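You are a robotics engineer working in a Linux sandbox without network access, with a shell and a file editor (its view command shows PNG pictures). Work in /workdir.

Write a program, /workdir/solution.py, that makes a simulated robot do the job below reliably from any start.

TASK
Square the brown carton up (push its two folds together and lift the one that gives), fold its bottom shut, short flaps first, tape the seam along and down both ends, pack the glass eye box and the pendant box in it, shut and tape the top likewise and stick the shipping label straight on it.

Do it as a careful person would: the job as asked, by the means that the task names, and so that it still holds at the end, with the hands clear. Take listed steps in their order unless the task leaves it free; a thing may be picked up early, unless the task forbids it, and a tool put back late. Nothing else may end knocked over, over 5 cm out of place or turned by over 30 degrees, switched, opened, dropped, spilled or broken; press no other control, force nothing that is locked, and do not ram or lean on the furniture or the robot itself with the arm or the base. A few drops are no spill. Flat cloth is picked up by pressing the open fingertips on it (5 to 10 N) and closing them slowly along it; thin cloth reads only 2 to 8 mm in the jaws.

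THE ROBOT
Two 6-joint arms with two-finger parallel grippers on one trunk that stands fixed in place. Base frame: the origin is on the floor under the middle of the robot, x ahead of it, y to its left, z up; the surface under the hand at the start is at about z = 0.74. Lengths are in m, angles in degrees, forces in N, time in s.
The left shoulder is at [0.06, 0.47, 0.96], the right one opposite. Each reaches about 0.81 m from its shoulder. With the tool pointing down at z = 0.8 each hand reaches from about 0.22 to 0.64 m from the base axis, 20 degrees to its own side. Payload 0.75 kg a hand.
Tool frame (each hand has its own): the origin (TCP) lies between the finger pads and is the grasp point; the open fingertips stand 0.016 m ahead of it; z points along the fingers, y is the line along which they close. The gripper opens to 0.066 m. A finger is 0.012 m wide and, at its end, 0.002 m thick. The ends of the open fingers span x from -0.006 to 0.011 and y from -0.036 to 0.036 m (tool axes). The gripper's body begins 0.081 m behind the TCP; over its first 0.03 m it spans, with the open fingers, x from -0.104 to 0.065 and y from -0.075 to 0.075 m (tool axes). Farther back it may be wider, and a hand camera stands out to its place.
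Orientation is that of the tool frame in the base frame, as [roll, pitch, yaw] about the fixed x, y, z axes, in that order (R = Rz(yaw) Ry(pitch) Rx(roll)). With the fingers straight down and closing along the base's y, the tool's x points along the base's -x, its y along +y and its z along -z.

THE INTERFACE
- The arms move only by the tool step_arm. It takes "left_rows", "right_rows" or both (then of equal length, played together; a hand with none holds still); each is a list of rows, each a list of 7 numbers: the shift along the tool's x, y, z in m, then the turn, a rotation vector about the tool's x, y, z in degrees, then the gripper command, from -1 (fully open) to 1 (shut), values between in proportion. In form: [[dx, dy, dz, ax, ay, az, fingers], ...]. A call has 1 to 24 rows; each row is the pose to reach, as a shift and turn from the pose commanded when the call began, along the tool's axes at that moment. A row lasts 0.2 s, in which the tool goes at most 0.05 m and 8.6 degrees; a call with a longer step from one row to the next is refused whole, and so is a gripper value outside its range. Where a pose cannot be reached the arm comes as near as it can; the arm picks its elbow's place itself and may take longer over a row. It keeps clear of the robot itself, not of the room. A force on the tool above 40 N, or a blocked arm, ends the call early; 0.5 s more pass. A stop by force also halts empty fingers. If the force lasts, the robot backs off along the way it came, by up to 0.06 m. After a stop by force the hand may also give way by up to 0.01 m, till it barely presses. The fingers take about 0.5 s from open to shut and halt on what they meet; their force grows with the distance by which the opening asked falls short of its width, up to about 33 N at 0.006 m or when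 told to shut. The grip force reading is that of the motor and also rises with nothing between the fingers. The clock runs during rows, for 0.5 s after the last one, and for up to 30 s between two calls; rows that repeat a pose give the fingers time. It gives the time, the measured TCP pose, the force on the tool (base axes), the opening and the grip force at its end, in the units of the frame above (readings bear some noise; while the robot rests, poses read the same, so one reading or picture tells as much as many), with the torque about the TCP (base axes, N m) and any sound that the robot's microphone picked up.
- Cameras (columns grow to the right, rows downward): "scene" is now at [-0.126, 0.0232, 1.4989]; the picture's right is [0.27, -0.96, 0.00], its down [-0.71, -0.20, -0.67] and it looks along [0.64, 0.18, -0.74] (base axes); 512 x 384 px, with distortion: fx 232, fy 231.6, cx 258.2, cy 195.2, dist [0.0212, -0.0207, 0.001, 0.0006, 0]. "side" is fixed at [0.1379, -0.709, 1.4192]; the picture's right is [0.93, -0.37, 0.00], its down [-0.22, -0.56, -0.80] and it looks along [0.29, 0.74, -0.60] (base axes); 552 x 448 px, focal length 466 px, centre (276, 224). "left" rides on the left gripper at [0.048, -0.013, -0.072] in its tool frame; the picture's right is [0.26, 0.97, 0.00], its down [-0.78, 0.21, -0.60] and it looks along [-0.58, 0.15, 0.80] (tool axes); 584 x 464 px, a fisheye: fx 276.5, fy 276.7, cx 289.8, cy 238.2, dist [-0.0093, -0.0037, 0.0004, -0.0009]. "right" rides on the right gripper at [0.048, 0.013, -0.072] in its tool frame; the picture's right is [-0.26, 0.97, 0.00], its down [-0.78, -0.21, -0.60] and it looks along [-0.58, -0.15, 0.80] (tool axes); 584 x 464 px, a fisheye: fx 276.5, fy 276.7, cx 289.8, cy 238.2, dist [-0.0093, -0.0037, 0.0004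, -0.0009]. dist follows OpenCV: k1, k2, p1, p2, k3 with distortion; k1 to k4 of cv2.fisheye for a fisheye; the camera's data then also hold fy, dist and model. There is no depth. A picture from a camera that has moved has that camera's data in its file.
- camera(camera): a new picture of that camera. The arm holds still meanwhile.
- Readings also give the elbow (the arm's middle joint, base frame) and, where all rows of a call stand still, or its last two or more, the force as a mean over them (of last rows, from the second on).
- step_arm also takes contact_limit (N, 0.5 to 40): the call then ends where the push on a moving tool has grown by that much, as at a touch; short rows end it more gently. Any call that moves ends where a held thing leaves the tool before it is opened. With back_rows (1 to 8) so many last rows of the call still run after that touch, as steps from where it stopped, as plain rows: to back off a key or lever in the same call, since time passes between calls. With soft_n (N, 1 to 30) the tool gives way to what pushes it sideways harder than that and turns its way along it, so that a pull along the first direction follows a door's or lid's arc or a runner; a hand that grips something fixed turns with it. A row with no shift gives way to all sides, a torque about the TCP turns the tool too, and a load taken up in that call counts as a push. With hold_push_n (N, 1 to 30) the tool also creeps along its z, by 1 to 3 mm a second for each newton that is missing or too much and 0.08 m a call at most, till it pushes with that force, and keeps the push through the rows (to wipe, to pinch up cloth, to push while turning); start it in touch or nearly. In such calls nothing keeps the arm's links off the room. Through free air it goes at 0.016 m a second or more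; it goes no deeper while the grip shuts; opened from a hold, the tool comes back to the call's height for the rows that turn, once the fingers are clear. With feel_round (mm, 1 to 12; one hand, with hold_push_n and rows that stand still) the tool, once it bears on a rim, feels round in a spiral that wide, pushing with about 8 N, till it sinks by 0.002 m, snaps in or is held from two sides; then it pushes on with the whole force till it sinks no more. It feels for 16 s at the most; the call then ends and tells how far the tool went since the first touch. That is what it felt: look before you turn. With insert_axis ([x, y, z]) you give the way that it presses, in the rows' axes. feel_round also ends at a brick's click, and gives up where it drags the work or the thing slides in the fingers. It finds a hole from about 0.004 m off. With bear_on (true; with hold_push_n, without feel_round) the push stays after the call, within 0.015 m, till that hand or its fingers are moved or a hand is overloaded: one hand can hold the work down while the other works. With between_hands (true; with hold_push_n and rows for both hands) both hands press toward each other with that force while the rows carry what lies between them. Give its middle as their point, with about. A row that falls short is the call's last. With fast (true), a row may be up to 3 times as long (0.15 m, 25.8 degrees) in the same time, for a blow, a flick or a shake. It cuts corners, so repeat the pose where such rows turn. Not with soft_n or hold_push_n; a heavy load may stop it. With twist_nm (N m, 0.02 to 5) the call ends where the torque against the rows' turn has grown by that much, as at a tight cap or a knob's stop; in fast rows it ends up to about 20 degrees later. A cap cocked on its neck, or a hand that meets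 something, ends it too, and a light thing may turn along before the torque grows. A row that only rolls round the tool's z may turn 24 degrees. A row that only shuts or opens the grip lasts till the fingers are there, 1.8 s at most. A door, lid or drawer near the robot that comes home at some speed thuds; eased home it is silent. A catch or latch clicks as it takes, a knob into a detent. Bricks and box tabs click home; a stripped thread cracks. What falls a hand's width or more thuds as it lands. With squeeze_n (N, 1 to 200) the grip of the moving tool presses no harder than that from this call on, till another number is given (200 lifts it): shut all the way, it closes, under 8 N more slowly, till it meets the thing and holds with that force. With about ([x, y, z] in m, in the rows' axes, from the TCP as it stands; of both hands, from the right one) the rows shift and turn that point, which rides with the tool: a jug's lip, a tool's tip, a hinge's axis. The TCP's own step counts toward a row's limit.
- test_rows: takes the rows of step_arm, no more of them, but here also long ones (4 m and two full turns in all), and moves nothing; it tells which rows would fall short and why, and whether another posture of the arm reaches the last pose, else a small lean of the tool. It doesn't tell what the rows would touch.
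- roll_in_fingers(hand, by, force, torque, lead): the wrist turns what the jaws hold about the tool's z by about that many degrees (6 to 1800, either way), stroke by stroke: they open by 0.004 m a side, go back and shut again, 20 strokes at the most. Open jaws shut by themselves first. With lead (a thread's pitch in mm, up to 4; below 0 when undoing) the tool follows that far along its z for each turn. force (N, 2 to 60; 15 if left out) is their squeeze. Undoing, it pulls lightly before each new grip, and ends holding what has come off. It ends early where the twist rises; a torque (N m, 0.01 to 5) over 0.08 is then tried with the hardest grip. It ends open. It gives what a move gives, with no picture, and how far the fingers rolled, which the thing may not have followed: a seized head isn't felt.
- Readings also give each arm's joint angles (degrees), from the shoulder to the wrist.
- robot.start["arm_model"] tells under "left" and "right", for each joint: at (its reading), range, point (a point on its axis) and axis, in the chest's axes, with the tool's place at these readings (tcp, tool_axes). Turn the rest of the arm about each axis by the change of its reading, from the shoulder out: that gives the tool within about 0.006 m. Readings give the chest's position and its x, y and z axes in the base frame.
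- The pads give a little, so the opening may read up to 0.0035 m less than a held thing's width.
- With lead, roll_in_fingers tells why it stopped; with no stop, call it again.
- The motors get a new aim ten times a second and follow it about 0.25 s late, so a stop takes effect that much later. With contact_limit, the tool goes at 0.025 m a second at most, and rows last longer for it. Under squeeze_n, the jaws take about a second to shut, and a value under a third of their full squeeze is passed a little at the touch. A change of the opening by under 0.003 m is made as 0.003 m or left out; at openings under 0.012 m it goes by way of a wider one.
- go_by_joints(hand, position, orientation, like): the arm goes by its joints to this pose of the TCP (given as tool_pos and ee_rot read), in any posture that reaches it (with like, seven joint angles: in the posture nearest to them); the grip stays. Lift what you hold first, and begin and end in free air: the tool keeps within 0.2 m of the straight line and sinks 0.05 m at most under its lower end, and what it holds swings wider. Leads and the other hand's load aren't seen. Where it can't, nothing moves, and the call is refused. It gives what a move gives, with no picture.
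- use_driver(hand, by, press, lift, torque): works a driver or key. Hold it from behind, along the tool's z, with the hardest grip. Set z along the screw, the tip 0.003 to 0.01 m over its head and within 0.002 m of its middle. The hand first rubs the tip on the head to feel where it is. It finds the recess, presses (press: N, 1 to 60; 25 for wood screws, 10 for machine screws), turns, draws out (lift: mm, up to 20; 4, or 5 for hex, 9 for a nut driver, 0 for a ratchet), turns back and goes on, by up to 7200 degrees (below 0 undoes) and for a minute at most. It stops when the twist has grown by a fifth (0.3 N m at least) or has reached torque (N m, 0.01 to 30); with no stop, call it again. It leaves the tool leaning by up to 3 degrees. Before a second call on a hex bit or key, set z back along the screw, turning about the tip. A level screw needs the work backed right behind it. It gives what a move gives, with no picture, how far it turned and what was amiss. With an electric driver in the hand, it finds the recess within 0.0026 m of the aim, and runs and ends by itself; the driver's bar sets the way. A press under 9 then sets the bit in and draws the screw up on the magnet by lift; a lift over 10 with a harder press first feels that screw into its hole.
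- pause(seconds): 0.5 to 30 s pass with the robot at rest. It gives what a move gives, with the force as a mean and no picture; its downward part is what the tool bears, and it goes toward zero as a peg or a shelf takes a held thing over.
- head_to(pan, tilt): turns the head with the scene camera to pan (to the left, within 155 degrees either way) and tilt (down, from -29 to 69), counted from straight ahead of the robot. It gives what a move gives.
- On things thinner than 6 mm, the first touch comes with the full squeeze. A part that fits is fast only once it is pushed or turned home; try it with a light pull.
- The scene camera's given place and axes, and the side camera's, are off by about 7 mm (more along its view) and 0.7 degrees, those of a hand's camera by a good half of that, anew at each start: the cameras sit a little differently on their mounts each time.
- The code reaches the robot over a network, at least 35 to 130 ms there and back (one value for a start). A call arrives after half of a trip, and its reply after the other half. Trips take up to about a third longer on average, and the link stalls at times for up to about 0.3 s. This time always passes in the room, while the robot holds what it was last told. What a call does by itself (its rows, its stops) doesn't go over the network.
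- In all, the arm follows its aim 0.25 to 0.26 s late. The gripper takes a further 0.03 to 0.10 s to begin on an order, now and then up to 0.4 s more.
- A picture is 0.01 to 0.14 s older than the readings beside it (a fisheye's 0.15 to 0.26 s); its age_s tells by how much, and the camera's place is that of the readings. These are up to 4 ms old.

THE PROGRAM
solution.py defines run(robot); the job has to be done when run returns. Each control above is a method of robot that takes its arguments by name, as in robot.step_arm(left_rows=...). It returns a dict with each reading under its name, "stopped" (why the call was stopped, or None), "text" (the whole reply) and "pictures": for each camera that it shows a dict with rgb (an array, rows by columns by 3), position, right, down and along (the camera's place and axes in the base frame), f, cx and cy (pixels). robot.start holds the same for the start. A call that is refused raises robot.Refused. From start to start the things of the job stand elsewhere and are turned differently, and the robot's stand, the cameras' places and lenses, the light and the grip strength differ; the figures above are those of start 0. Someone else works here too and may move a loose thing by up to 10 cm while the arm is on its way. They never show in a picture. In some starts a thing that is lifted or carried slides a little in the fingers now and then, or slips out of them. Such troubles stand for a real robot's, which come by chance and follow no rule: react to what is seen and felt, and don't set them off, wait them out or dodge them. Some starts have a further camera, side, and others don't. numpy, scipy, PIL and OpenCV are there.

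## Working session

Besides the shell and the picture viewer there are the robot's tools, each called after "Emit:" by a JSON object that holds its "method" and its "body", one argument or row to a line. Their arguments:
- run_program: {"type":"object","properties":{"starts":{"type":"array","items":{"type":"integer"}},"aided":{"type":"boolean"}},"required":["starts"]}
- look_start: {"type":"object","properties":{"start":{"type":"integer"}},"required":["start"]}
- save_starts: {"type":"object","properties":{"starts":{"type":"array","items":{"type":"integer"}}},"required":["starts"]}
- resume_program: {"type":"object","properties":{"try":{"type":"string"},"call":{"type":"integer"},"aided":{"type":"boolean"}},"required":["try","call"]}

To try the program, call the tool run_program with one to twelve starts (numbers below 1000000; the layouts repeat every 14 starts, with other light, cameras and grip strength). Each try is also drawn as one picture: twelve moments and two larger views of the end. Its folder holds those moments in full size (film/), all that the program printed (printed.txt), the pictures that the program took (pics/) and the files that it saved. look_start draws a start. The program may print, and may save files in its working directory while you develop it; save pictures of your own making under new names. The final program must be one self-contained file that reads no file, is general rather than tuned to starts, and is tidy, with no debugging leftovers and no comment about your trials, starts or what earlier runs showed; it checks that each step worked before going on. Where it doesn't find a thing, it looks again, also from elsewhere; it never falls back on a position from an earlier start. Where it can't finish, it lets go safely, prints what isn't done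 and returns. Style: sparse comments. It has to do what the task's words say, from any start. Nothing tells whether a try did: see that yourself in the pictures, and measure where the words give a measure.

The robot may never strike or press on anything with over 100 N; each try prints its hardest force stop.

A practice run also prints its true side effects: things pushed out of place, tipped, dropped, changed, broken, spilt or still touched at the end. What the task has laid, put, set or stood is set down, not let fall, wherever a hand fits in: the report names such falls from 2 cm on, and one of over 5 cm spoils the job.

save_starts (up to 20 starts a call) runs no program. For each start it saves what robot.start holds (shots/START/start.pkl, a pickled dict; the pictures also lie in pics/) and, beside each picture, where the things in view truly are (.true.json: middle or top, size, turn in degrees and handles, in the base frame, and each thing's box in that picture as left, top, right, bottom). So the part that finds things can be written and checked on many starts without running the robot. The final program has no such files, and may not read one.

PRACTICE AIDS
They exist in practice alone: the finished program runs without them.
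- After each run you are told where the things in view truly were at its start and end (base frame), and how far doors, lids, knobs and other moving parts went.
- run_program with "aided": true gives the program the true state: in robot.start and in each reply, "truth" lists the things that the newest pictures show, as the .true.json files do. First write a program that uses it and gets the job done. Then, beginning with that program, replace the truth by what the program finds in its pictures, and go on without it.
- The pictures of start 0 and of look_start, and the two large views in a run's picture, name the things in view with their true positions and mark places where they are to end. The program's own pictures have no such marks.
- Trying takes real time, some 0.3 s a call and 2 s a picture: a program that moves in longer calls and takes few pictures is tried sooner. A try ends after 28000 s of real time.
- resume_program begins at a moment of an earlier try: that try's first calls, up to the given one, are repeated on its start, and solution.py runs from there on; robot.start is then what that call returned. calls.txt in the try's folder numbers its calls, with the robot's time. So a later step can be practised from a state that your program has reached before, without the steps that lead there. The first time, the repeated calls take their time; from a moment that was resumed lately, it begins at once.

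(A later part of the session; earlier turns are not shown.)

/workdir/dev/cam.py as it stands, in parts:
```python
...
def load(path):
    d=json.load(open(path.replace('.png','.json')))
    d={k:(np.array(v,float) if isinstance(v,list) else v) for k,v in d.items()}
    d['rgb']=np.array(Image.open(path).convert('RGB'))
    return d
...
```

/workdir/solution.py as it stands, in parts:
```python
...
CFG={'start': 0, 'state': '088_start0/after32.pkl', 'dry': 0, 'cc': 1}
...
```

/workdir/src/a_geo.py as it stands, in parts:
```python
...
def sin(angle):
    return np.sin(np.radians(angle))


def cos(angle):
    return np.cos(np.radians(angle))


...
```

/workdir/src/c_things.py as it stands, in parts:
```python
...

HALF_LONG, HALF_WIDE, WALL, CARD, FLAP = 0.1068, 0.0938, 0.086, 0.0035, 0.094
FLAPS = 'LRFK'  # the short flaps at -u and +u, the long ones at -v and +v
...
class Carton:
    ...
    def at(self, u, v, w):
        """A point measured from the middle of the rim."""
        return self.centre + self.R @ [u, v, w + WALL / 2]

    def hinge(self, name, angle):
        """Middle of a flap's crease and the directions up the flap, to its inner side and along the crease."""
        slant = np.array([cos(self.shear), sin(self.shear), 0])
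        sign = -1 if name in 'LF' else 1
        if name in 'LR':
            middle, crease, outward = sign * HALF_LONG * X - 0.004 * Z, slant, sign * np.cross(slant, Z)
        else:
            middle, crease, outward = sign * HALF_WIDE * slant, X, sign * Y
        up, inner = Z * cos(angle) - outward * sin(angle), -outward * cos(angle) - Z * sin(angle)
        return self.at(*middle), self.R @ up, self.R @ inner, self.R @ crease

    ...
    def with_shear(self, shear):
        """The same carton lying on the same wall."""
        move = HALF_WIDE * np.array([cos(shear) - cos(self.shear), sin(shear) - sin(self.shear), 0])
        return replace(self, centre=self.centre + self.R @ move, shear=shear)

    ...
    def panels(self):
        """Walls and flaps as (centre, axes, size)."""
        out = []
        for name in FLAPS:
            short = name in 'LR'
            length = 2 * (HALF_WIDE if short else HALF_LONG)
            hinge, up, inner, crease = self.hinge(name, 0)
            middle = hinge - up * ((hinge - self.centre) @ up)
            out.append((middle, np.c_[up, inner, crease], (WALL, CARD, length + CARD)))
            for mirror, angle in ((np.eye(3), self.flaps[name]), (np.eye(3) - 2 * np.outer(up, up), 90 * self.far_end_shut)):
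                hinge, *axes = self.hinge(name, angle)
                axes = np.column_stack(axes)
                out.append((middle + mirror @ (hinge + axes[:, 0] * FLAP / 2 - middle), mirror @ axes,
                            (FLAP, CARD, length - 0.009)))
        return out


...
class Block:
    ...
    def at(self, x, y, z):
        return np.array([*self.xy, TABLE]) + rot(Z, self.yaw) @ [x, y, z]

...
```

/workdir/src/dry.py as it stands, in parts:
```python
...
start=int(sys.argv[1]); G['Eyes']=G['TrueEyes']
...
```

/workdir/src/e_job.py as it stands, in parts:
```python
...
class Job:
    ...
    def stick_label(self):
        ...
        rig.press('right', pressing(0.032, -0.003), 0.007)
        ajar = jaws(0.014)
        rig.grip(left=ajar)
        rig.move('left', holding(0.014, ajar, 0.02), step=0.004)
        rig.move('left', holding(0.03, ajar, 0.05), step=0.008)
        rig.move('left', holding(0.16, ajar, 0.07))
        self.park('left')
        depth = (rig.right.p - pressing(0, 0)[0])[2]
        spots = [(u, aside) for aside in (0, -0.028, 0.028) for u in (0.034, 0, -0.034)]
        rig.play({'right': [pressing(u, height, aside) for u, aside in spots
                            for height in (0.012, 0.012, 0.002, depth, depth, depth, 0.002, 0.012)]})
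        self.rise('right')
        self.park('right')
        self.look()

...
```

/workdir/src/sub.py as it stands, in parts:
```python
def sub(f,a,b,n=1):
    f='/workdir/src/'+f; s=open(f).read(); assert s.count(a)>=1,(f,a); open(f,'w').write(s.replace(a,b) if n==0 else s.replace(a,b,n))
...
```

```bash
cd /workdir/src; cat d_eyes.py z_dev.py dry.py mk.py sub.py; cat ../tmp/h.py ../tmp/lay.py; cat ../lg
```

```text
# ---------------------------------------------------------------- pictures

class View:
    """A picture, balanced so that the table is white, and the camera that took it."""

    def __init__(self, picture, arm=None):
        self.arm, self.state = arm, arm and (arm.q, arm.reading)
        self.given = np.array(picture['position']), frame(picture['along'], np.array(picture['down']))
        self.place, self.axes = self.given
        self.K = np.array([[picture['f'], 0, picture['cx']], [0, picture.get('fy', picture['f']), picture['cy']], [0, 0, 1]])
        self.dist, self.fisheye = np.array(picture.get('dist', np.zeros(5)), float), picture.get('model') == 'fisheye'
        self.rgb = np.array(picture['rgb'], np.float32)
        table = self.sample(self.rgb, box_points((0.3, -0.45, TABLE), (0.7, 0.45, TABLE), 0.01))
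        table = table[np.isfinite(table[:, 0])]
        level = table.min(1)
        self.rgb /= np.median(table[level > 0.8 * np.percentile(level, 98)], 0)

    def pixels(self, P):
        q = (np.reshape(P, (-1, 3)) - self.place) @ self.axes
        flat = q[:, :2] / np.maximum(q[:, 2:], 1e-6)
        if self.fisheye:
            uv = cv2.fisheye.distortPoints(flat[None], self.K, self.dist)[0]
        else:
            uv = cv2.projectPoints(np.c_[flat, np.ones(len(q))], np.zeros(3), np.zeros(3), self.K, self.dist)[0][:, 0]
        return np.where(np.linalg.norm(flat, axis=1, keepdims=True) < 1.6, uv, -99)

    def directions(self, uv):
        """Lines of sight in the camera's own axes."""
        flat = (cv2.fisheye if self.fisheye else cv2).undistortPoints(np.array([uv], float), self.K, self.dist).reshape(-1, 2)
        return np.c_[flat, np.ones(len(flat))] / np.sqrt(1 + (flat ** 2).sum(1, keepdims=True))

    def sample(self, image, P):
        return read(image, self.pixels(P))


def read(image, uv):
    """Values at places between pixels; nan outside the picture."""
    layers = [ndimage.map_coordinates(layer.astype(np.float32), [uv[..., 1], uv[..., 0]], order=1, cval=np.nan)
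              for layer in np.moveaxis(np.atleast_3d(image), 2, 0)]
    return np.stack(layers, -1) if image.ndim == 3 else layers[0]

# ================= dev harness
import pickle, traceback, os
np.set_printoptions(precision=3, suppress=True, linewidth=170)
LOG = open('log.txt', 'w')
def log(*a): print(*a, file=LOG, flush=True)
class Proxy:
    def __init__(s, robot, n=0, T=None):
        s.r = robot; s.n = n; s.T = dict(T or {}); s.start = s.o = robot.start; s.Refused = robot.Refused; s.upd(s.o); s.dry = type(robot).__name__ == 'Fake'
    def upd(s, o):
        s.o = o
        for t in o.get('truth', []): s.T[t['name']] = t
    def __getattr__(s, k):
        f = getattr(s.r, k)
        def g(**kw):
            s.n += 1; o = f(**kw); s.upd(o); return o
        return g
_play = Rig.play
def play(s, paths, **kw):
    try: return _play(s, paths, **kw)
    finally:
      if s.robot.n>=CFG.get('quiet',0):
        line = f"{s.robot.n} {s.robot.o.get('clock',0):.0f}s"
        for h in paths:
            a = s.arms[h]; p, R = a.true_pose(); i = lambda v: ','.join(str(int(round(x))) for x in v)
            line += f" {h[0]}({i(a.p*1000)}) e{i((p-a.p)*1000)} r{np.linalg.norm(rotvec(R@a.R.T)):.0f} F{i(a.force)} w{a.width*1000:.1f}"
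        why = s.robot.o.get('stopped')
        log(line, s.heard.replace('heard:', '#')[:60], why[:110] if why else '')
Rig.play = play
def true_carton(T, guess):
    g = lambda n: T['brown carton ' + n]
    L, Rr = np.array(g('left wall')['centre']), np.array(g('right wall')['centre'])
    c = replace(guess, centre=(L + Rr) / 2, az=wrap(heading(Rr - L), 180, guess.az))
    swapped = abs(wrap(c.az - heading(Rr - L))) > 90
    end = 'top' if guess.far_end_shut else 'bottom'
    names = dict(L='left', R='right', F='back' if guess.far_end_shut else 'front', K='front' if guess.far_end_shut else 'back')
    if swapped: names = dict(L=names['R'], R=names['L'], F=names['K'], K=names['F'])
    c.flaps = {k: g(f'{v} {end} flap')['now'] for k, v in names.items()}
    c.shear = g('left wall')['now']
    return c
def true_block(T, n):
    if n == 'label feeder':
        t = T['shipping label']; return Feeder(np.array(t['centre'][:2]), t['yaw'] + 90, LABEL)
    return (Gun if 'gun' in n else Block)(np.array(T[n]['centre'][:2]), T[n]['yaw'], tuple(T[n]['size']))
def show(c): return f"({c.centre[0]*1000:.0f},{c.centre[1]*1000:.0f},{c.centre[2]*1000:.0f}) az{c.az:.1f} sh{c.shear:.1f} " + ' '.join(f'{k}{v:.0f}' for k, v in c.flaps.items())
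class TrueEyes:
    def __init__(s, rig): s.rig = rig; s.r = rig.robot
    def snap(s, cam='scene', *info):
        o = s.r.camera(camera=cam)
        if info[:1] == ('p',) and not s.r.dry: t = s.r.T; log('  PEEK', s.r.n, t['brown carton']['centre'], t['brown carton']['yaw'], t['brown carton']['tilt'], 'sh', t['brown carton left wall']['now'])
        if not s.r.dry: pickle.dump((o['pictures'][cam], dict(s.r.T), info, {h: (a.q, a.cal, a.reading, a.width) for h, a in s.rig.arms.items()}), open(f'see{s.r.n:03d}.pkl', 'wb'))
    def note(s, *a): log('  NOTE', *a)
    def survey(s):
        s.snap(); T = s.r.T; c = T['brown carton']
        carton = Carton(np.array([*c['centre'][:2], TABLE + CARD / 2 + HALF_WIDE]), c['yaw'], 90, 90).with_shear(2)
        if 'red tape gun' not in T: s.snap('right')
        return carton, {'gun': true_block(T, 'red tape gun'), 'feeder': true_block(T, 'label feeder'), **{n: true_block(T, n) for n in BOXES}}
    def carton(s, guess):
        s.snap('scene', vars(guess))
        if s.r.dry: return guess
        c = true_carton(s.r.T, guess); log('  SEE', s.r.n, show(c), 'foot', np.round(np.array(s.r.T['brown carton']['centre']) * 1000), 'tilt', s.r.T['brown carton']['tilt'])
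        if guess.far_end_shut and guess.pitch == 0: log('   BOX', *[f"{n[0]} {np.round(c.R.T @ (s.r.T[n]['centre'] - c.at(0, 0, -WALL)) * 1000)} y{wrap(s.r.T[n]['yaw'] - c.az, 180):.0f} t{s.r.T[n]['tilt']}" for n in BOXES])
        if abs(c.shear - guess.shear) > 25 or abs(wrap(s.r.T['brown carton']['tilt'] - 90 + guess.pitch, 180)) > 25: raise Trouble('DEV: carton off')
        if guess.shear == 90 and guess.pitch == 0: c.shear = 90
        if guess.pitch == 0: c.centre[2] = guess.centre[2]
        return c
    def roller(s, carton, guess):
        s.snap('scene', 'gun')
        return guess if s.r.dry else carton.at(*true_roller(s.r.T, carton)[0] / 1000)
    def gun(s, guess):
        s.snap('right'); return true_block(s.r.T, 'red tape gun')
    def feeder(s, guess): return true_block(s.r.T, 'label feeder')
    def box(s, name, guess):
        s.snap('left'); b = true_block(s.r.T, name); b.yaw = wrap(b.yaw, 180, guess.yaw); return b
if CFG.get('truth', True): Eyes = TrueEyes
_touch = Rig.touch_down
def touch(s, hand, **k):
    if not s.robot.dry: return _touch(s, hand, **k)
    s.shift(hand, -0.008 * Z); return s.arms[hand].p[2]
Rig.touch_down = touch
def state(job):
    plain = lambda x: x and (type(x).__name__, vars(x))
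    return dict(n=job.rig.robot.n, T=job.rig.robot.T, arms={h: vars(a) for h, a in job.rig.arms.items()}, carton=plain(job.carton), things={k: plain(v) for k, v in job.things.items()},
                more={k: v for k, v in vars(job).items() if k not in ('rig', 'eyes', 'carton', 'things')}, eyes={k: v for k, v in vars(job.eyes).items() if k not in ('rig', 'r', 'robot')})
def run(robot):
    st = pickle.load(open('/workdir/runs/' + CFG['state'], 'rb')) if CFG.get('state') else None
    r = Proxy(robot, *((st['n'], st['T']) if st else ())); job = Job(r); first = CFG.get('first', 0)
    if st:
        mk = lambda x: x and globals()[x[0]](**x[1])
        for h, a in job.rig.arms.items(): vars(a).update(st['arms'][h])
        job.carton = mk(st['carton']); job.things = {k: mk(v) for k, v in st['things'].items()}; vars(job).update(st['more']); vars(job.eyes).update(st['eyes']); first = CFG.get('first', st['step'])
    elif not r.dry and CFG.get('truth', True):
        cal = pickle.load(open('/workdir/dev/cal.pkl', 'rb'))[CFG['start']]
        for h, a in job.rig.arms.items(): a.cal = cal[h]; a.aim_here()
    if r.dry: robot.job = job
    try:
        steps = job.steps()
        for i in range(first, min(len(steps), CFG.get('last', 99) + 1)):
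            log('STEP', i, steps[i][1].__name__)
            if r.dry: robot.step = f'{i}:{steps[i][1].__name__}'
            steps[i][1]()
            pickle.dump(dict(state(job), step=i + 1), open(f'after{i}.pkl', 'wb')); log('SAVED', f'after{i}', 'call', r.n)
        if 'extra' in globals(): extra(job)
    except Exception as e:
        where = [f'{f.name}:{f.lineno}' for f in traceback.extract_tb(e.__traceback__)][1:]
        log('ERROR', repr(e)[:200], *where)
        if r.dry: print('ERROR', robot.step, repr(e)[:200], *where)
def true_roller(T, c):
    g = T['red tape gun']; loc = lambda x: c.R.T @ (np.array(x) - c.at(0, 0, 0)) * 1000
    C, H = loc(g['centre']), loc(g['handles'][0]); d = H - C
    dip = np.degrees(np.arctan2(d[2], d[0])) - 10.3
    x, y = np.array([-cos(dip), 0, -sin(dip)]), np.array([sin(dip), 0, -cos(dip)])
    true = C + 142.5 * x - 51.5 * y; true[1] = C[1] - d[1] * 1.5
    return true, dip
def _peek(job, tag=''):
    h = job.rig.heard; gun_log(job, tag); job.rig.heard = h
Job.peek = _peek
def gun_log(job, tag='', cam='scene'):
    r = job.rig.robot; job.eyes.snap(cam, 'gun')
    if r.dry: return
    c = true_carton(r.T, job.carton); g = r.T['red tape gun']; a = job.rig.right; p, R = a.true_pose()
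    loc = lambda x: c.R.T @ (np.array(x) - c.at(0, 0, 0)) * 1000
    true, dip = true_roller(r.T, c)
    G = c.R.T @ R @ GUN_IN_HAND; nose = getattr(job, 'nose', ROLLER_IN_HAND); model = loc(p + R @ nose); cmd = loc(a.p + a.R @ nose)
    i = lambda v: ','.join(str(int(round(t))) for t in v)
    log(f"  GUN {r.n} {tag} true {i(true)} dip{dip:.0f} | model {i(model)} | cmd {i(cmd)} | j1 {(a.q - a.joints(a.p, a.R))[0]:.1f} F{i(c.R.T@a.force)} w{a.width*1000:.1f} c{i(c.centre[:2]*1000)} az{c.az:.0f} F{c.flaps['F']:.0f} K{c.flaps['K']:.0f}", job.rig.heard[7:30])
    return true / 1000
#!/usr/bin/env python3
import sys,os,pickle,json,glob,numpy as np
os.makedirs('/workdir/tmp/dry',exist_ok=True); os.chdir('/workdir/tmp/dry')
G={'__name__':'__main__'}; exec(compile(open(sys.argv[2]).read(),'solution.py','exec'),G); globals().update({k:v for k,v in G.items() if not k.startswith('__')})
start=int(sys.argv[1]); G['Eyes']=G['TrueEyes']
GUNS={0:(0.474,-0.426,10),1:(0.58,-0.384,-1),3:(0.574,-0.44,9)}
if os.path.exists('/workdir/src/guns.json'): GUNS.update({int(k):v for k,v in json.load(open('/workdir/src/guns.json')).items()})
GP=np.vstack([box_points(np.array([-153,-25,-15]),np.array([-31,-3,15]),20),[(34+54*cos(a),8+54*sin(a),z) for a in range(0,360,20) for z in (-29,29)],[(142.5+11*cos(a),-51.5+11*sin(a),z) for a in range(0,360,45) for z in (-27,27)]])/1000-[0.1425,-0.0515,0.002]
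class Fake:
    class Refused(Exception): pass
    def __init__(s):
        s.o=pickle.load(open(f'/workdir/shots/{start}/start.pkl','rb')); s.T={}; s.worst={}; s.step=''
        for f in glob.glob(f'/workdir/shots/{start}/pics/*.true.json'):
            for t in json.load(open(f))['things']: s.T[t['name']]=t
        if 'red tape gun' not in s.T:
            g=GUNS.get(start,GUNS[0]); s.T['red tape gun']={'name':'red tape gun','centre':[g[0],g[1],0.769],'size':[0.307,0.125,0.058],'yaw':g[2]}
        s.raw={h:(np.array(s.o[h+'_tool_pos']),Rotation.from_euler('xyz',s.o[h+'_ee_rot'],degrees=True).as_matrix()) for h in SIDE}; s.g={h:-1 for h in SIDE}; s.n=0
        if CFG.get('state'):
            st=pickle.load(open('/workdir/runs/'+CFG['state'],'rb')); s.raw={h:a['sent'] for h,a in st['arms'].items()}; s.g={h:a['grip'] for h,a in st['arms'].items()}; s.T.update({k:v for k,v in st['T'].items() if 'gun' not in k}); s.n=st['n']
        s.up={h:bool(CFG.get('state')) and st['arms'][h]['wrist_up'] for h in SIDE}; s.q={h:inverse(h,*s.raw[h],s.up[h]) for h in SIDE}; s.rows=0; s.start=s.read(); s.n-=1
    def read(s,why=None):
        s.n+=1; o=dict(s.o); o.update(stopped=why,text='heard: rip snap',truth=list(s.T.values()),clock=s.rows*0.2+s.n*0.6)
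        for h,(p,R) in s.raw.items():
            q=s.q[h]+(s.sag(h) if hasattr(s,'job') else 0); p,R=forward(h,q)[:2]
            o[h+'_tool_pos']=p; o[h+'_ee_rot']=Rotation.from_matrix(R).as_euler('xyz',degrees=True); o[h+'_joint angles']=np.insert(q,2,0); o[h+'_width']=max(0.033*(1-s.g[h]),0.022)
        o['pictures']={c:None for c in('left','right','scene','side')}
        return o
    def sag(s,h):
        tcp,_,e,w=forward(h,s.q[h]); load=sum(k*np.hypot(*(a-shoulder(h))[:2]) for k,a in((8.8,e),(8.8,w),(4.9,tcp))); return np.array([0,0.15+0.1*load,0.5,0,0,0])
    def note(s,k,v,lim):
        if v<lim and v<s.worst.get((s.step,k),(99,))[0]: s.worst[s.step,k]=(v,s.n+1)
    def step_arm(s,**kw):
        P={}; n=len(kw.get('left_rows') or kw.get('right_rows')); base=dict(s.raw); job=s.job; s.rows+=n
        for i in range(n):
            for h in SIDE:
                if h+'_rows' in kw:
                    r=kw[h+'_rows'][i]; p0,R0=base[h]; p=p0+R0@r[:3]; R=R0@turn(r[3:6]); w=rotvec(s.raw[h][1].T@R)
                    if np.linalg.norm(p-s.raw[h][0])>0.05 or np.linalg.norm(w)>8.6: s.note(h+' ROWLONG',-1,0)
                    s.raw[h]=(p,R); s.g[h]=r[6]; q=inverse(h,p,R,s.up[h])
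                    s.note(h+' jump',-np.abs(q-s.q[h]).max(),-22); s.q[h]=q
                    s.note(h+' j6',abs(q[4]),8); s.note(h+' j4',q[2],24); s.note(h+' j5',175-abs(q[3]),6); s.note(h+' j7',175-abs(q[5]),6)
                a=job.rig.arms[h]; p,R=a.pose(s.q[h]+s.sag(h)); P[h]=hand_points(p,R,s.g[h]); w=forward(h,s.q[h])[3]
                held=h=='right' and s.g[h]==1 and any(k in s.step for k in('gun','tape')) and p[2]>0.83 and 'spot' not in s.step
                if held: P[h]=np.vstack([P[h],p+R@ROLLER_IN_HAND+GP@(R@GUN_IN_HAND).T])
                if h+'_rows' not in kw: continue
                s.note(h+' table',(P[h][:,2].min()-0.74)*1000,6); s.note(h+' platform',1000*box_distance(np.vstack([P[h],w-[0,0,0.03]]),[-0.11,0,0.733],np.eye(3),[0.6,1.4,0.2]).min(),10)
                for k,t in job.things.items():
                    if not(h=='right' and k=='gun' and any(z in s.step for z in('gun','lay'))): s.note(h+' '+k,1000*min(box_distance(P[h],*b).min() for b in t.panels()),8)
                if 'leaflet' in s.T: t=s.T['leaflet']; s.note(h+' leaflet',1000*box_distance(P[h],t['centre'],rot(Z,t['yaw']),t['size']).min(),8)
                if job.carton and CFG.get('cc'): s.note(h+' body-carton',1000*min(box_distance(P[h][:len(HAND_BODY)],*b).min() for b in job.carton.panels()),5)
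            if np.linalg.norm(s.raw['left'][0]-s.raw['right'][0])<0.45: s.note('hands',1000*np.linalg.norm(P['left'][:,None]-P['right'],axis=-1).min(),18)
            if 'contact_limit' in kw and i==n*45//100: return s.read(f"stopped in row {i+1} (x): row's line")
        return s.read()
    def go_by_joints(s,hand,position,orientation,like):
        s.up[hand]=like[5]<0; s.raw[hand]=np.array(position),Rotation.from_euler('xyz',orientation,degrees=True).as_matrix(); s.q[hand]=inverse(hand,*s.raw[hand],s.up[hand]); return s.read()
    def camera(s,camera): return s.read()
    def pause(s,seconds): return s.read()
    def head_to(s,**k): return s.read()
f=Fake(); G['run'](f); out={}
for (st,k),(v,n) in f.worst.items(): out.setdefault(st,[]).append(f'{k.replace("left","L").replace("right","R")}={v:.0f}@{n}')
print(f'[{start}] calls {f.n} t {f.rows*0.2+f.n*0.6:.0f}',*[f"\n  {st}: "+', '.join(v) for st,v in out.items()])
#!/usr/bin/env python3
# mk.py key=value ... : dev build into solution.py (start=, state=run/afterN.pkl, first=, last=, extra=file, truth=0, dry=0,1,..)
import sys,os,glob
cfg={}
for a in sys.argv[1:]:
    k,v=a.split('='); cfg[k]=int(v) if v.lstrip('-').isdigit() else v
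src=''.join(open(f).read() for f in sorted(glob.glob('/workdir/src/[a-g]_*.py')))
src+=f'\nCFG={cfg!r}\n'+open('/workdir/src/z_dev.py').read()
if 'extra' in cfg: src+=open('/workdir/src/xh.py').read()+open('/workdir/src/'+cfg['extra']).read()
open(cfg.get('out','/workdir/solution.py'),'w').write(src)
if 'dry' in cfg:
    for s in (range(14) if cfg['dry']=='all' else str(cfg['dry']).split(',')): os.system(f"python3 /workdir/src/dry.py {s} {cfg.get('out','/workdir/solution.py')}")
def sub(f,a,b,n=1):
    f='/workdir/src/'+f; s=open(f).read(); assert s.count(a)>=1,(f,a); open(f,'w').write(s.replace(a,b) if n==0 else s.replace(a,b,n))
def between(f,a,b,new):
    f='/workdir/src/'+f; s=open(f).read(); i=s.index(a); j=s.index(b,i); open(f,'w').write(s[:i]+new+s[j:])
import glob,numpy as np
exec(''.join(open(f).read() for f in sorted(glob.glob('/workdir/src/[a-g]_*.py'))))
np.set_printoptions(precision=3,suppress=True,linewidth=170)
import json
def layout(s):
    T={}
    for f in glob.glob(f'/workdir/shots/{s}/pics/*.true.json'):
        for t in json.load(open(f))['things']: T[t['name']]=t
    th={n:Block(np.array(T[n]['centre'][:2]),T[n]['yaw'],tuple(T[n]['size'])) for n in BOXES}
    t=T['shipping label']; th['feeder']=Feeder(np.array(t['centre'][:2]),t['yaw']+90,LABEL)
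    if 'red tape gun' in T: t=T['red tape gun']; th['gun']=Gun(np.array(t['centre'][:2]),t['yaw'],GUN)
    c=T['brown carton']; carton=Carton(np.array([*c['centre'][:2],TABLE+CARD/2+HALF_WIDE]),c['yaw'],90,90).with_shear(2)
    return carton,th,T
#!/bin/bash
# lg [pattern] : newest run's log
d=${RUN:-$(ls -dt /workdir/runs/*/ | head -1)}; echo $d; grep -E "${1:-.}" $d/log.txt | cut -c1-${W:-150} | tail -${N:-200}
```

```bash
cd /workdir; cat src/xh.py src/x1.py; ls runs | tail -20; du -sh runs
```

```text
def helpers(job):
    rig=job.rig; off=np.zeros(3)
    def pose(u,w,dip):
        p,R,g=job.roller(u,w,dip); return p+job.carton.R@off,R,g
    def go(u,w,dip,tag='',step=0.012,look=True,fix=0):
        rig.move('right',pose(u,w,dip),step=step,swing=2.5)
        if look:
            t=gun_log(job,tag)
            if fix and t is not None: off[:]+=fix*(np.array([u,0,w])-t)
    return go,off,pose,HALF_LONG+CARD/2+ROLLER,ROLLER+CARD/2
def lab(job,tag,cam='scene'):
    job.eyes.snap(cam); r=job.rig.robot; t=r.T['shipping label']; c=job.carton
    p,R=job.rig.left.true_pose()
    log('  LAB',r.n,tag,'in carton',np.round(c.R.T@(t['centre']-c.at(0,0,0))*1000),t['size'],t['yaw'],t['tilt'],t['foot_top_z'],'carton',r.T['brown carton']['centre'],r.T['brown carton']['yaw'])
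def extra(job):
    rig=job.rig; c=job.carton; V=-0.04
    def g(h,tilt,grip=SHUT,back=0): return c.at(0.057-np.sqrt(0.114**2-min(h,0.06)**2)-back,V,h+0.002),c.R@tool(0,tilt,-90),grip
    def pr(u,v,h,grip=OPEN): return by_tip(c.at(u,v,h),c.R@tool(90,8),grip)
    rig.move('left',(rig.left.p+0.06*Z,)); rig.travel(left=g(0.13,73)); rig.settle('left',g(0.07,73)); lab(job,'over')
    rig.play({'left':[g(h,73) for h in np.linspace(0.07,0.04,7)]}); lab(job,'40')
    rig.play({'left':[g(h,np.interp(h,(0.008,0.04),(62,73))) for h in np.linspace(0.04,0.01,8)]}); lab(job,'10')
    rig.travel(right=pr(0.03,V,0.06,jaws(0.03))); rig.move('right',pr(0.025,V,0.015,jaws(0.03))); rig.press('right',pr(0.025,V,-0.003,jaws(0.03)),0.007); lab(job,'pressed'); lab(job,'pressed','right')
    rig.grip(left=jaws(0.014)); lab(job,'open')
    rig.move('left',g(0.014,62,jaws(0.014),0.02),step=0.004); lab(job,'back'); rig.move('left',g(0.03,62,jaws(0.014),0.06),step=0.008); lab(job,'back'); lab(job,'back','right')
    rig.move('left',g(0.12,62,jaws(0.014),0.12))
    rig.move('right',pr(0.025,V,0.015,jaws(0.03))); lab(job,'free'); rig.move('right',pr(0.0,V,0.08)); lab(job,'free','right')
    pickle.dump(dict(state(job),step=99),open('laid.pkl','wb')); log('SAVED laid',rig.robot.n)
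072_start0
073_start0
074_start0
075_start0
076_start0
077_start0
078_start0
079_start0
080_start0
081_start0
082_start0
083_start0
084_start0
085_start0
086_start0
087_start0
088_start0
089_start0
090_start0
091_start0
908M	runs
```

View /workdir/start0/pics/000_scene.png

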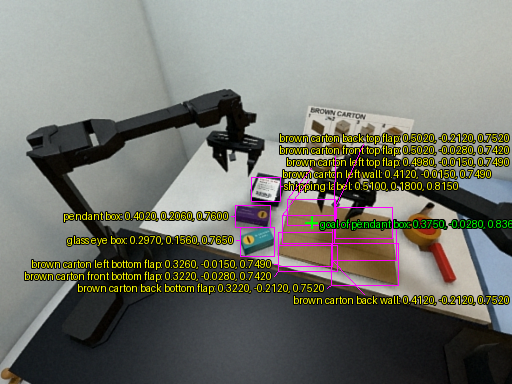

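```bash
cd /workdir; python3 - <<'E'
import json
for t in json.load(open('shots/0/pics/000_scene.true.json'))['things']:
    print({k:v for k,v in t.items() if k not in('box',)})
E
```

```text
{'name': 'brown carton', 'centre': [0.412, -0.028, 0.742], 'size': [0.21, 0.086, 0.004], 'yaw': -90.0, 'tilt': 0, 'foot_top_z': [0.74, 0.743]}
{'name': 'glass eye box', 'centre': [0.297, 0.156, 0.765], 'size': [0.11, 0.055, 0.05], 'yaw': -52.0, 'tilt': 0, 'foot_top_z': [0.74, 0.79]}
{'name': 'brown carton inside', 'top': [0.375, -0.028, 0.836], 'size': [0.198, 0.173], 'yaw': -90.0}
{'name': 'pendant box', 'centre': [0.402, 0.206, 0.76], 'size': [0.13, 0.052, 0.04], 'yaw': 94.0, 'tilt': 0, 'foot_top_z': [0.74, 0.78]}
{'name': 'shipping label', 'centre': [0.51, 0.18, 0.815], 'size': [0.092, 0.114, 0.0], 'yaw': -90.0, 'tilt': 0, 'foot_top_z': [0.814, 0.816]}
{'name': 'brown carton left bottom flap', 'centre': [0.326, -0.015, 0.749], 'handles': [[0.287, -0.045, 0.75]], 'moves': 'turns', 'axis': [0.0, -1.0, 0.03], 'pivot': [0.373, -0.015, 0.749], 'now': 0.0, 'shut_open': [90.0, 0.0]}
{'name': 'brown carton front bottom flap', 'centre': [0.322, -0.028, 0.742], 'handles': [[0.283, 0.006, 0.742]], 'moves': 'turns', 'axis': [0.0, 1.0, 0.0], 'pivot': [0.369, -0.028, 0.742], 'now': 0.0, 'shut_open': [90.0, 0.0]}
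{'name': 'brown carton left wall', 'centre': [0.412, -0.015, 0.749], 'moves': 'turns', 'axis': [-1.0, 0.0, 0.0], 'pivot': [0.412, -0.107, 0.75], 'now': 2.0, 'shut_open': [90.0, 0.0]}
{'name': 'brown carton back bottom flap', 'centre': [0.322, -0.212, 0.752], 'handles': [[0.283, -0.246, 0.752]], 'moves': 'turns', 'axis': [0.0, -1.0, 0.0], 'pivot': [0.369, -0.212, 0.752], 'now': 0.0, 'shut_open': [90.0, 0.0]}
{'name': 'brown carton back wall', 'centre': [0.412, -0.212, 0.752], 'moves': 'turns', 'axis': [-1.0, 0.0, 0.0], 'pivot': [0.412, -0.317, 0.75], 'now': 178.0, 'shut_open': [90.0, 0.0]}
{'name': 'brown carton right bottom flap', 'centre': [0.326, -0.225, 0.745], 'handles': [[0.287, -0.195, 0.744]], 'moves': 'turns', 'axis': [0.0, 1.0, -0.03], 'pivot': [0.373, -0.225, 0.745], 'now': -0.0, 'shut_open': [90.0, 0.0]}
{'name': 'brown carton left top flap', 'centre': [0.498, -0.015, 0.749], 'handles': [[0.537, -0.015, 0.749]], 'moves': 'turns', 'axis': [0.0, 1.0, -0.03], 'pivot': [0.451, -0.015, 0.749], 'now': 0.0, 'shut_open': [90.0, 0.0]}
{'name': 'brown carton front top flap', 'centre': [0.502, -0.028, 0.742], 'handles': [[0.541, -0.028, 0.742]], 'moves': 'turns', 'axis': [0.0, -1.0, 0.0], 'pivot': [0.455, -0.028, 0.742], 'now': 0.0, 'shut_open': [90.0, 0.0]}
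{'name': 'brown carton right wall', 'centre': [0.412, -0.225, 0.745], 'moves': 'turns', 'axis': [-1.0, 0.0, 0.0], 'pivot': [0.412, -0.133, 0.743], 'now': 2.0, 'shut_open': [90.0, 0.0]}
{'name': 'brown carton back top flap', 'centre': [0.502, -0.212, 0.752], 'handles': [[0.541, -0.212, 0.752]], 'moves': 'turns', 'axis': [0.0, 1.0, 0.0], 'pivot': [0.455, -0.212, 0.752], 'now': 0.0, 'shut_open': [90.0, 0.0]}
{'name': 'brown carton right top flap', 'centre': [0.498, -0.225, 0.745], 'handles': [[0.537, -0.225, 0.745]], 'moves': 'turns', 'axis': [0.0, -1.0, 0.03], 'pivot': [0.451, -0.225, 0.745], 'now': -0.0, 'shut_open': [90.0, 0.0]}
```

```bash
cd /workdir/src; python3 - <<'E'
from sub import *
sub('c_things.py',"""            middle, crease, outward = sign * HALF_LONG * X - 0.004 * Z, slant, sign * np.cross(slant, Z)
        else:
            middle, crease, outward = sign * HALF_WIDE * slant, X, sign * Y
        up, inner = Z * cos(angle) - outward * sin(angle), -outward * cos(angle) - Z * sin(angle)
        return self.at(*middle),""","""            middle, crease, outward = sign * INNER[0] / 2 * X - 0.004 * Z, slant, sign * np.cross(slant, Z)
        else:
            middle, crease, outward = sign * INNER[1] / 2 * slant, X, sign * Y
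        up, inner = Z * cos(angle) - outward * sin(angle), -outward * cos(angle) - Z * sin(angle)
        return self.at(*middle + outward * CARD / 2),""")
sub('c_things.py',"move = HALF_WIDE * np.array","move = INNER[1] / 2 * np.array")
sub('c_things.py',"HALF_LONG, HALF_WIDE, WALL, CARD, FLAP = 0.1068, 0.0938, 0.086, 0.0035, 0.094","INNER, WALL, CARD, FLAP = np.array([0.21, 0.184]), 0.086, 0.0035, 0.094\nHALF_LONG, HALF_WIDE = (INNER + CARD) / 2")
sub('c_things.py',"""            short = name in 'LR'
            length = 2 * (HALF_WIDE if short else HALF_LONG)
""","""            length = INNER[int(name in 'LR')]
""")
sub('c_things.py',"(WALL, CARD, length + CARD)","(WALL, CARD, length + 2 * CARD * sin(self.shear))")
sub('c_things.py',"(FLAP, CARD, length - 0.009)","(FLAP, CARD, length - 0.005)")
sub('e_job.py',"""        spots = [(u, aside) for aside in (0, -0.028, 0.028) for u in (0.034, 0, -0.034)]
""","""        spots = [(0.034 * u, 0.028 * v) for u, v in ((1, 0), (0, 0), (-1, 0), (-1, 1), (0, 1), (1, 1), (1, 0), (1, -1), (0, -1), (-1, -1))]
""")
E
python3 mk.py start=0 dry=0,1,3 quiet=9999 | cut -c1-200
```

```text
[0] calls 608 t 1060 
  1:square_up: L table=-10@8, L feeder=1@10, R table=-6@9, L glass eye box=6@23, L pendant box=7@29 
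  4:fold_short_flaps: hands=14@80 
  5:fold_long_flaps: hands=15@96 
  7:take_gun: R table=-5@139 
  9:lay_tape: R j7=4@162 
  10:put_gun_back: R table=-1@170 
  12:take_gun: R table=-5@221 
  14:lay_tape: R j7=4@244 
  15:put_gun_back: R table=-1@252 
  17:flip: L feeder=4@284 
  18:<lambda>: R jump=-24@297 
  19:<lambda>: L glass eye box=-14@317 
  20:<lambda>: L pendant box=-20@348, L feeder=6@344, L table=4@346 
  21:fold_short_flaps: R j6=7@372, hands=14@390 
  22:fold_long_flaps: hands=15@406 
  24:take_gun: R table=-5@449 
  27:put_gun_back: R table=-1@480 
  28:half_turn: R j6=7@498 
  29:take_gun: R table=-5@531 
  32:put_gun_back: R table=-1@562 
  33:take_label: L feeder=2@579 
  34:stick_label: hands=13@595, R ROWLONG=-1@602
[1] calls 608 t 1065 
  1:square_up: L table=-9@8, R table=-6@9 
  2:set_creases: L platform=6@35 
  4:fold_short_flaps: hands=14@80 
  5:fold_long_flaps: hands=15@96 
  7:take_gun: R table=-5@135 
  9:lay_tape: R j7=4@162 
  10:put_gun_back: R table=-5@170 
  12:take_gun: R table=-5@217 
  14:lay_tape: R j7=4@244 
  15:put_gun_back: R table=-5@252 
  18:<lambda>: R jump=-24@297 
  19:<lambda>: L glass eye box=-24@317 
  20:<lambda>: L pendant box=-13@348, L table=5@346 
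  21:fold_short_flaps: R j6=7@372, hands=14@390 
  22:fold_long_flaps: hands=15@406 
  24:take_gun: R table=-5@445 
  27:put_gun_back: R table=-5@480 
  28:half_turn: R j6=7@498 
  29:take_gun: R table=-5@527 
  32:put_gun_back: R table=-5@562 
  33:take_label: L feeder=1@576 
  34:stick_label: hands=13@595, R ROWLONG=-1@602
[3] calls 609 t 1066 
  1:square_up: L glass eye box=-4@29, L pendant box=-3@27, L table=-9@8, R table=-8@9 
  2:set_creases: R j7=5@45 
  3:<lambda>: L ROWLONG=-1@54, R jump=-49@54 
  4:fold_short_flaps: hands=14@81 
  5:fold_long_flaps: hands=15@97 
  7:take_gun: R table=-5@136 
  9:lay_tape: R j7=4@163 
  10:put_gun_back: R table=-5@171 
  12:take_gun: R table=-5@218 
  14:lay_tape: R j7=4@245 
  15:put_gun_back: R table=-5@253 
  18:<lambda>: R jump=-24@298 
  19:<lambda>: L glass eye box=-14@318 
  20:<lambda>: L pendant box=-12@349, L table=3@347 
  21:fold_short_flaps: R j6=7@373, hands=14@391 
  22:fold_long_flaps: hands=15@407 
  24:take_gun: R table=-5@446 
  27:put_gun_back: R table=-5@481 
  28:half_turn: R j6=7@499 
  29:take_gun: R table=-5@528 
  32:put_gun_back: R table=-5@563 
  33:take_label: L feeder=3@580 
  34:stick_label: hands=13@596, R ROWLONG=-1@603
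```

```bash
cd /workdir/src; python3 mk.py start=0 dry=0 quiet=0 >/dev/null; tail -22 ../tmp/dry/log.txt | cut -c1-150; grep -n "depth = " -A4 e_job.py
```

```text
STEP 34 stick_label
584 1010s l(386,-17,964) e2,-1,-4 r0 F0,0,0 w22.0 # rip snap 
585 1011s l(386,-17,904) e0,4,-10 r1 F0,0,0 w22.0 # rip snap 
586 1012s l(386,-20,912) e1,-3,10 r1 F0,0,0 w22.0 # rip snap 
587 1013s l(386,-16,898) e0,4,-10 r1 F0,0,0 w22.0 # rip snap 
588 1014s l(386,-20,910) e1,-3,10 r1 F0,0,0 w22.0 # rip snap 
589 1017s l(375,-5,844) e2,0,-5 r1 F0,0,0 w22.0 # rip snap 
590 1020s r(437,-68,908) e1,2,-4 r0 F0,0,0 w22.0 # rip snap 
591 1021s r(437,-68,863) e-3,-2,-10 r1 F0,0,0 w22.0 # rip snap 
592 1022s r(437,-68,845) e-3,-2,-10 r1 F0,0,0 w22.0 # rip snap 
593 1023s r(437,-68,828) e-3,-2,-10 r1 F0,0,0 w22.0 # rip snap 
594 1024s r(437,-68,811) e-4,-2,-10 r1 F0,0,0 w22.0 # rip snap 
595 1026s l(375,-5,844) e2,0,-5 r1 F0,0,0 w22.0 # rip snap 
596 1027s l(361,9,848) e-1,1,4 r1 F0,0,0 w22.0 # rip snap 
597 1029s l(342,28,864) e-1,1,4 r0 F0,0,0 w22.0 # rip snap 
598 1030s l(337,32,994) e-1,-3,9 r1 F0,0,0 w22.0 # rip snap 
599 1034s l(490,270,1234) e-1,2,8 r1 F0,0,0 w22.0 # rip snap 
601 1037s l(300,330,1050) e-1,-2,5 r1 F0,0,0 w66.0 # rip snap 
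605 1056s r(371,-41,860) e0,4,10 r1 F0,0,0 w22.0 # rip snap# rip snap# rip snap# rip snap 
606 1057s r(371,-71,1020) e1,0,9 r1 F0,0,0 w22.0 # rip snap 
607 1060s r(300,-330,1050) e-2,-1,-1 r0 F0,0,0 w66.0 # rip snap 
SAVED after34 call 608
567:        depth = (rig.right.p - pressing(0, 0)[0])[2]
568-        spots = [(0.034 * u, 0.028 * v) for u, v in ((1, 0), (0, 0), (-1, 0), (-1, 1), (0, 1), (1, 1), (1, 0), (1, -1), (0, -1), (-1, -1))]
569-        rig.play({'right': [pressing(u, height, aside) for u, aside in spots
570-                            for height in (0.012, 0.012, 0.002, depth, depth, depth, 0.002, 0.012)]})
571-        self.rise('right')
```

```bash
cd /workdir/src; python3 - <<'E'
from sub import *
sub('z_dev.py',"""        cal = pickle.load(open('/workdir/dev/cal.pkl', 'rb'))[CFG['start']]
""","""        cals = pickle.load(open('/workdir/dev/cal.pkl', 'rb'))
        cal = cals[min(cals, key=lambda s: np.abs(np.subtract(pickle.load(open(f'/workdir/shots/{s}/start.pkl', 'rb'))['left_tool_pos'], robot.start['left_tool_pos'])).sum())]
""")
E
python3 mk.py start=0
```

```text
(no output)
```

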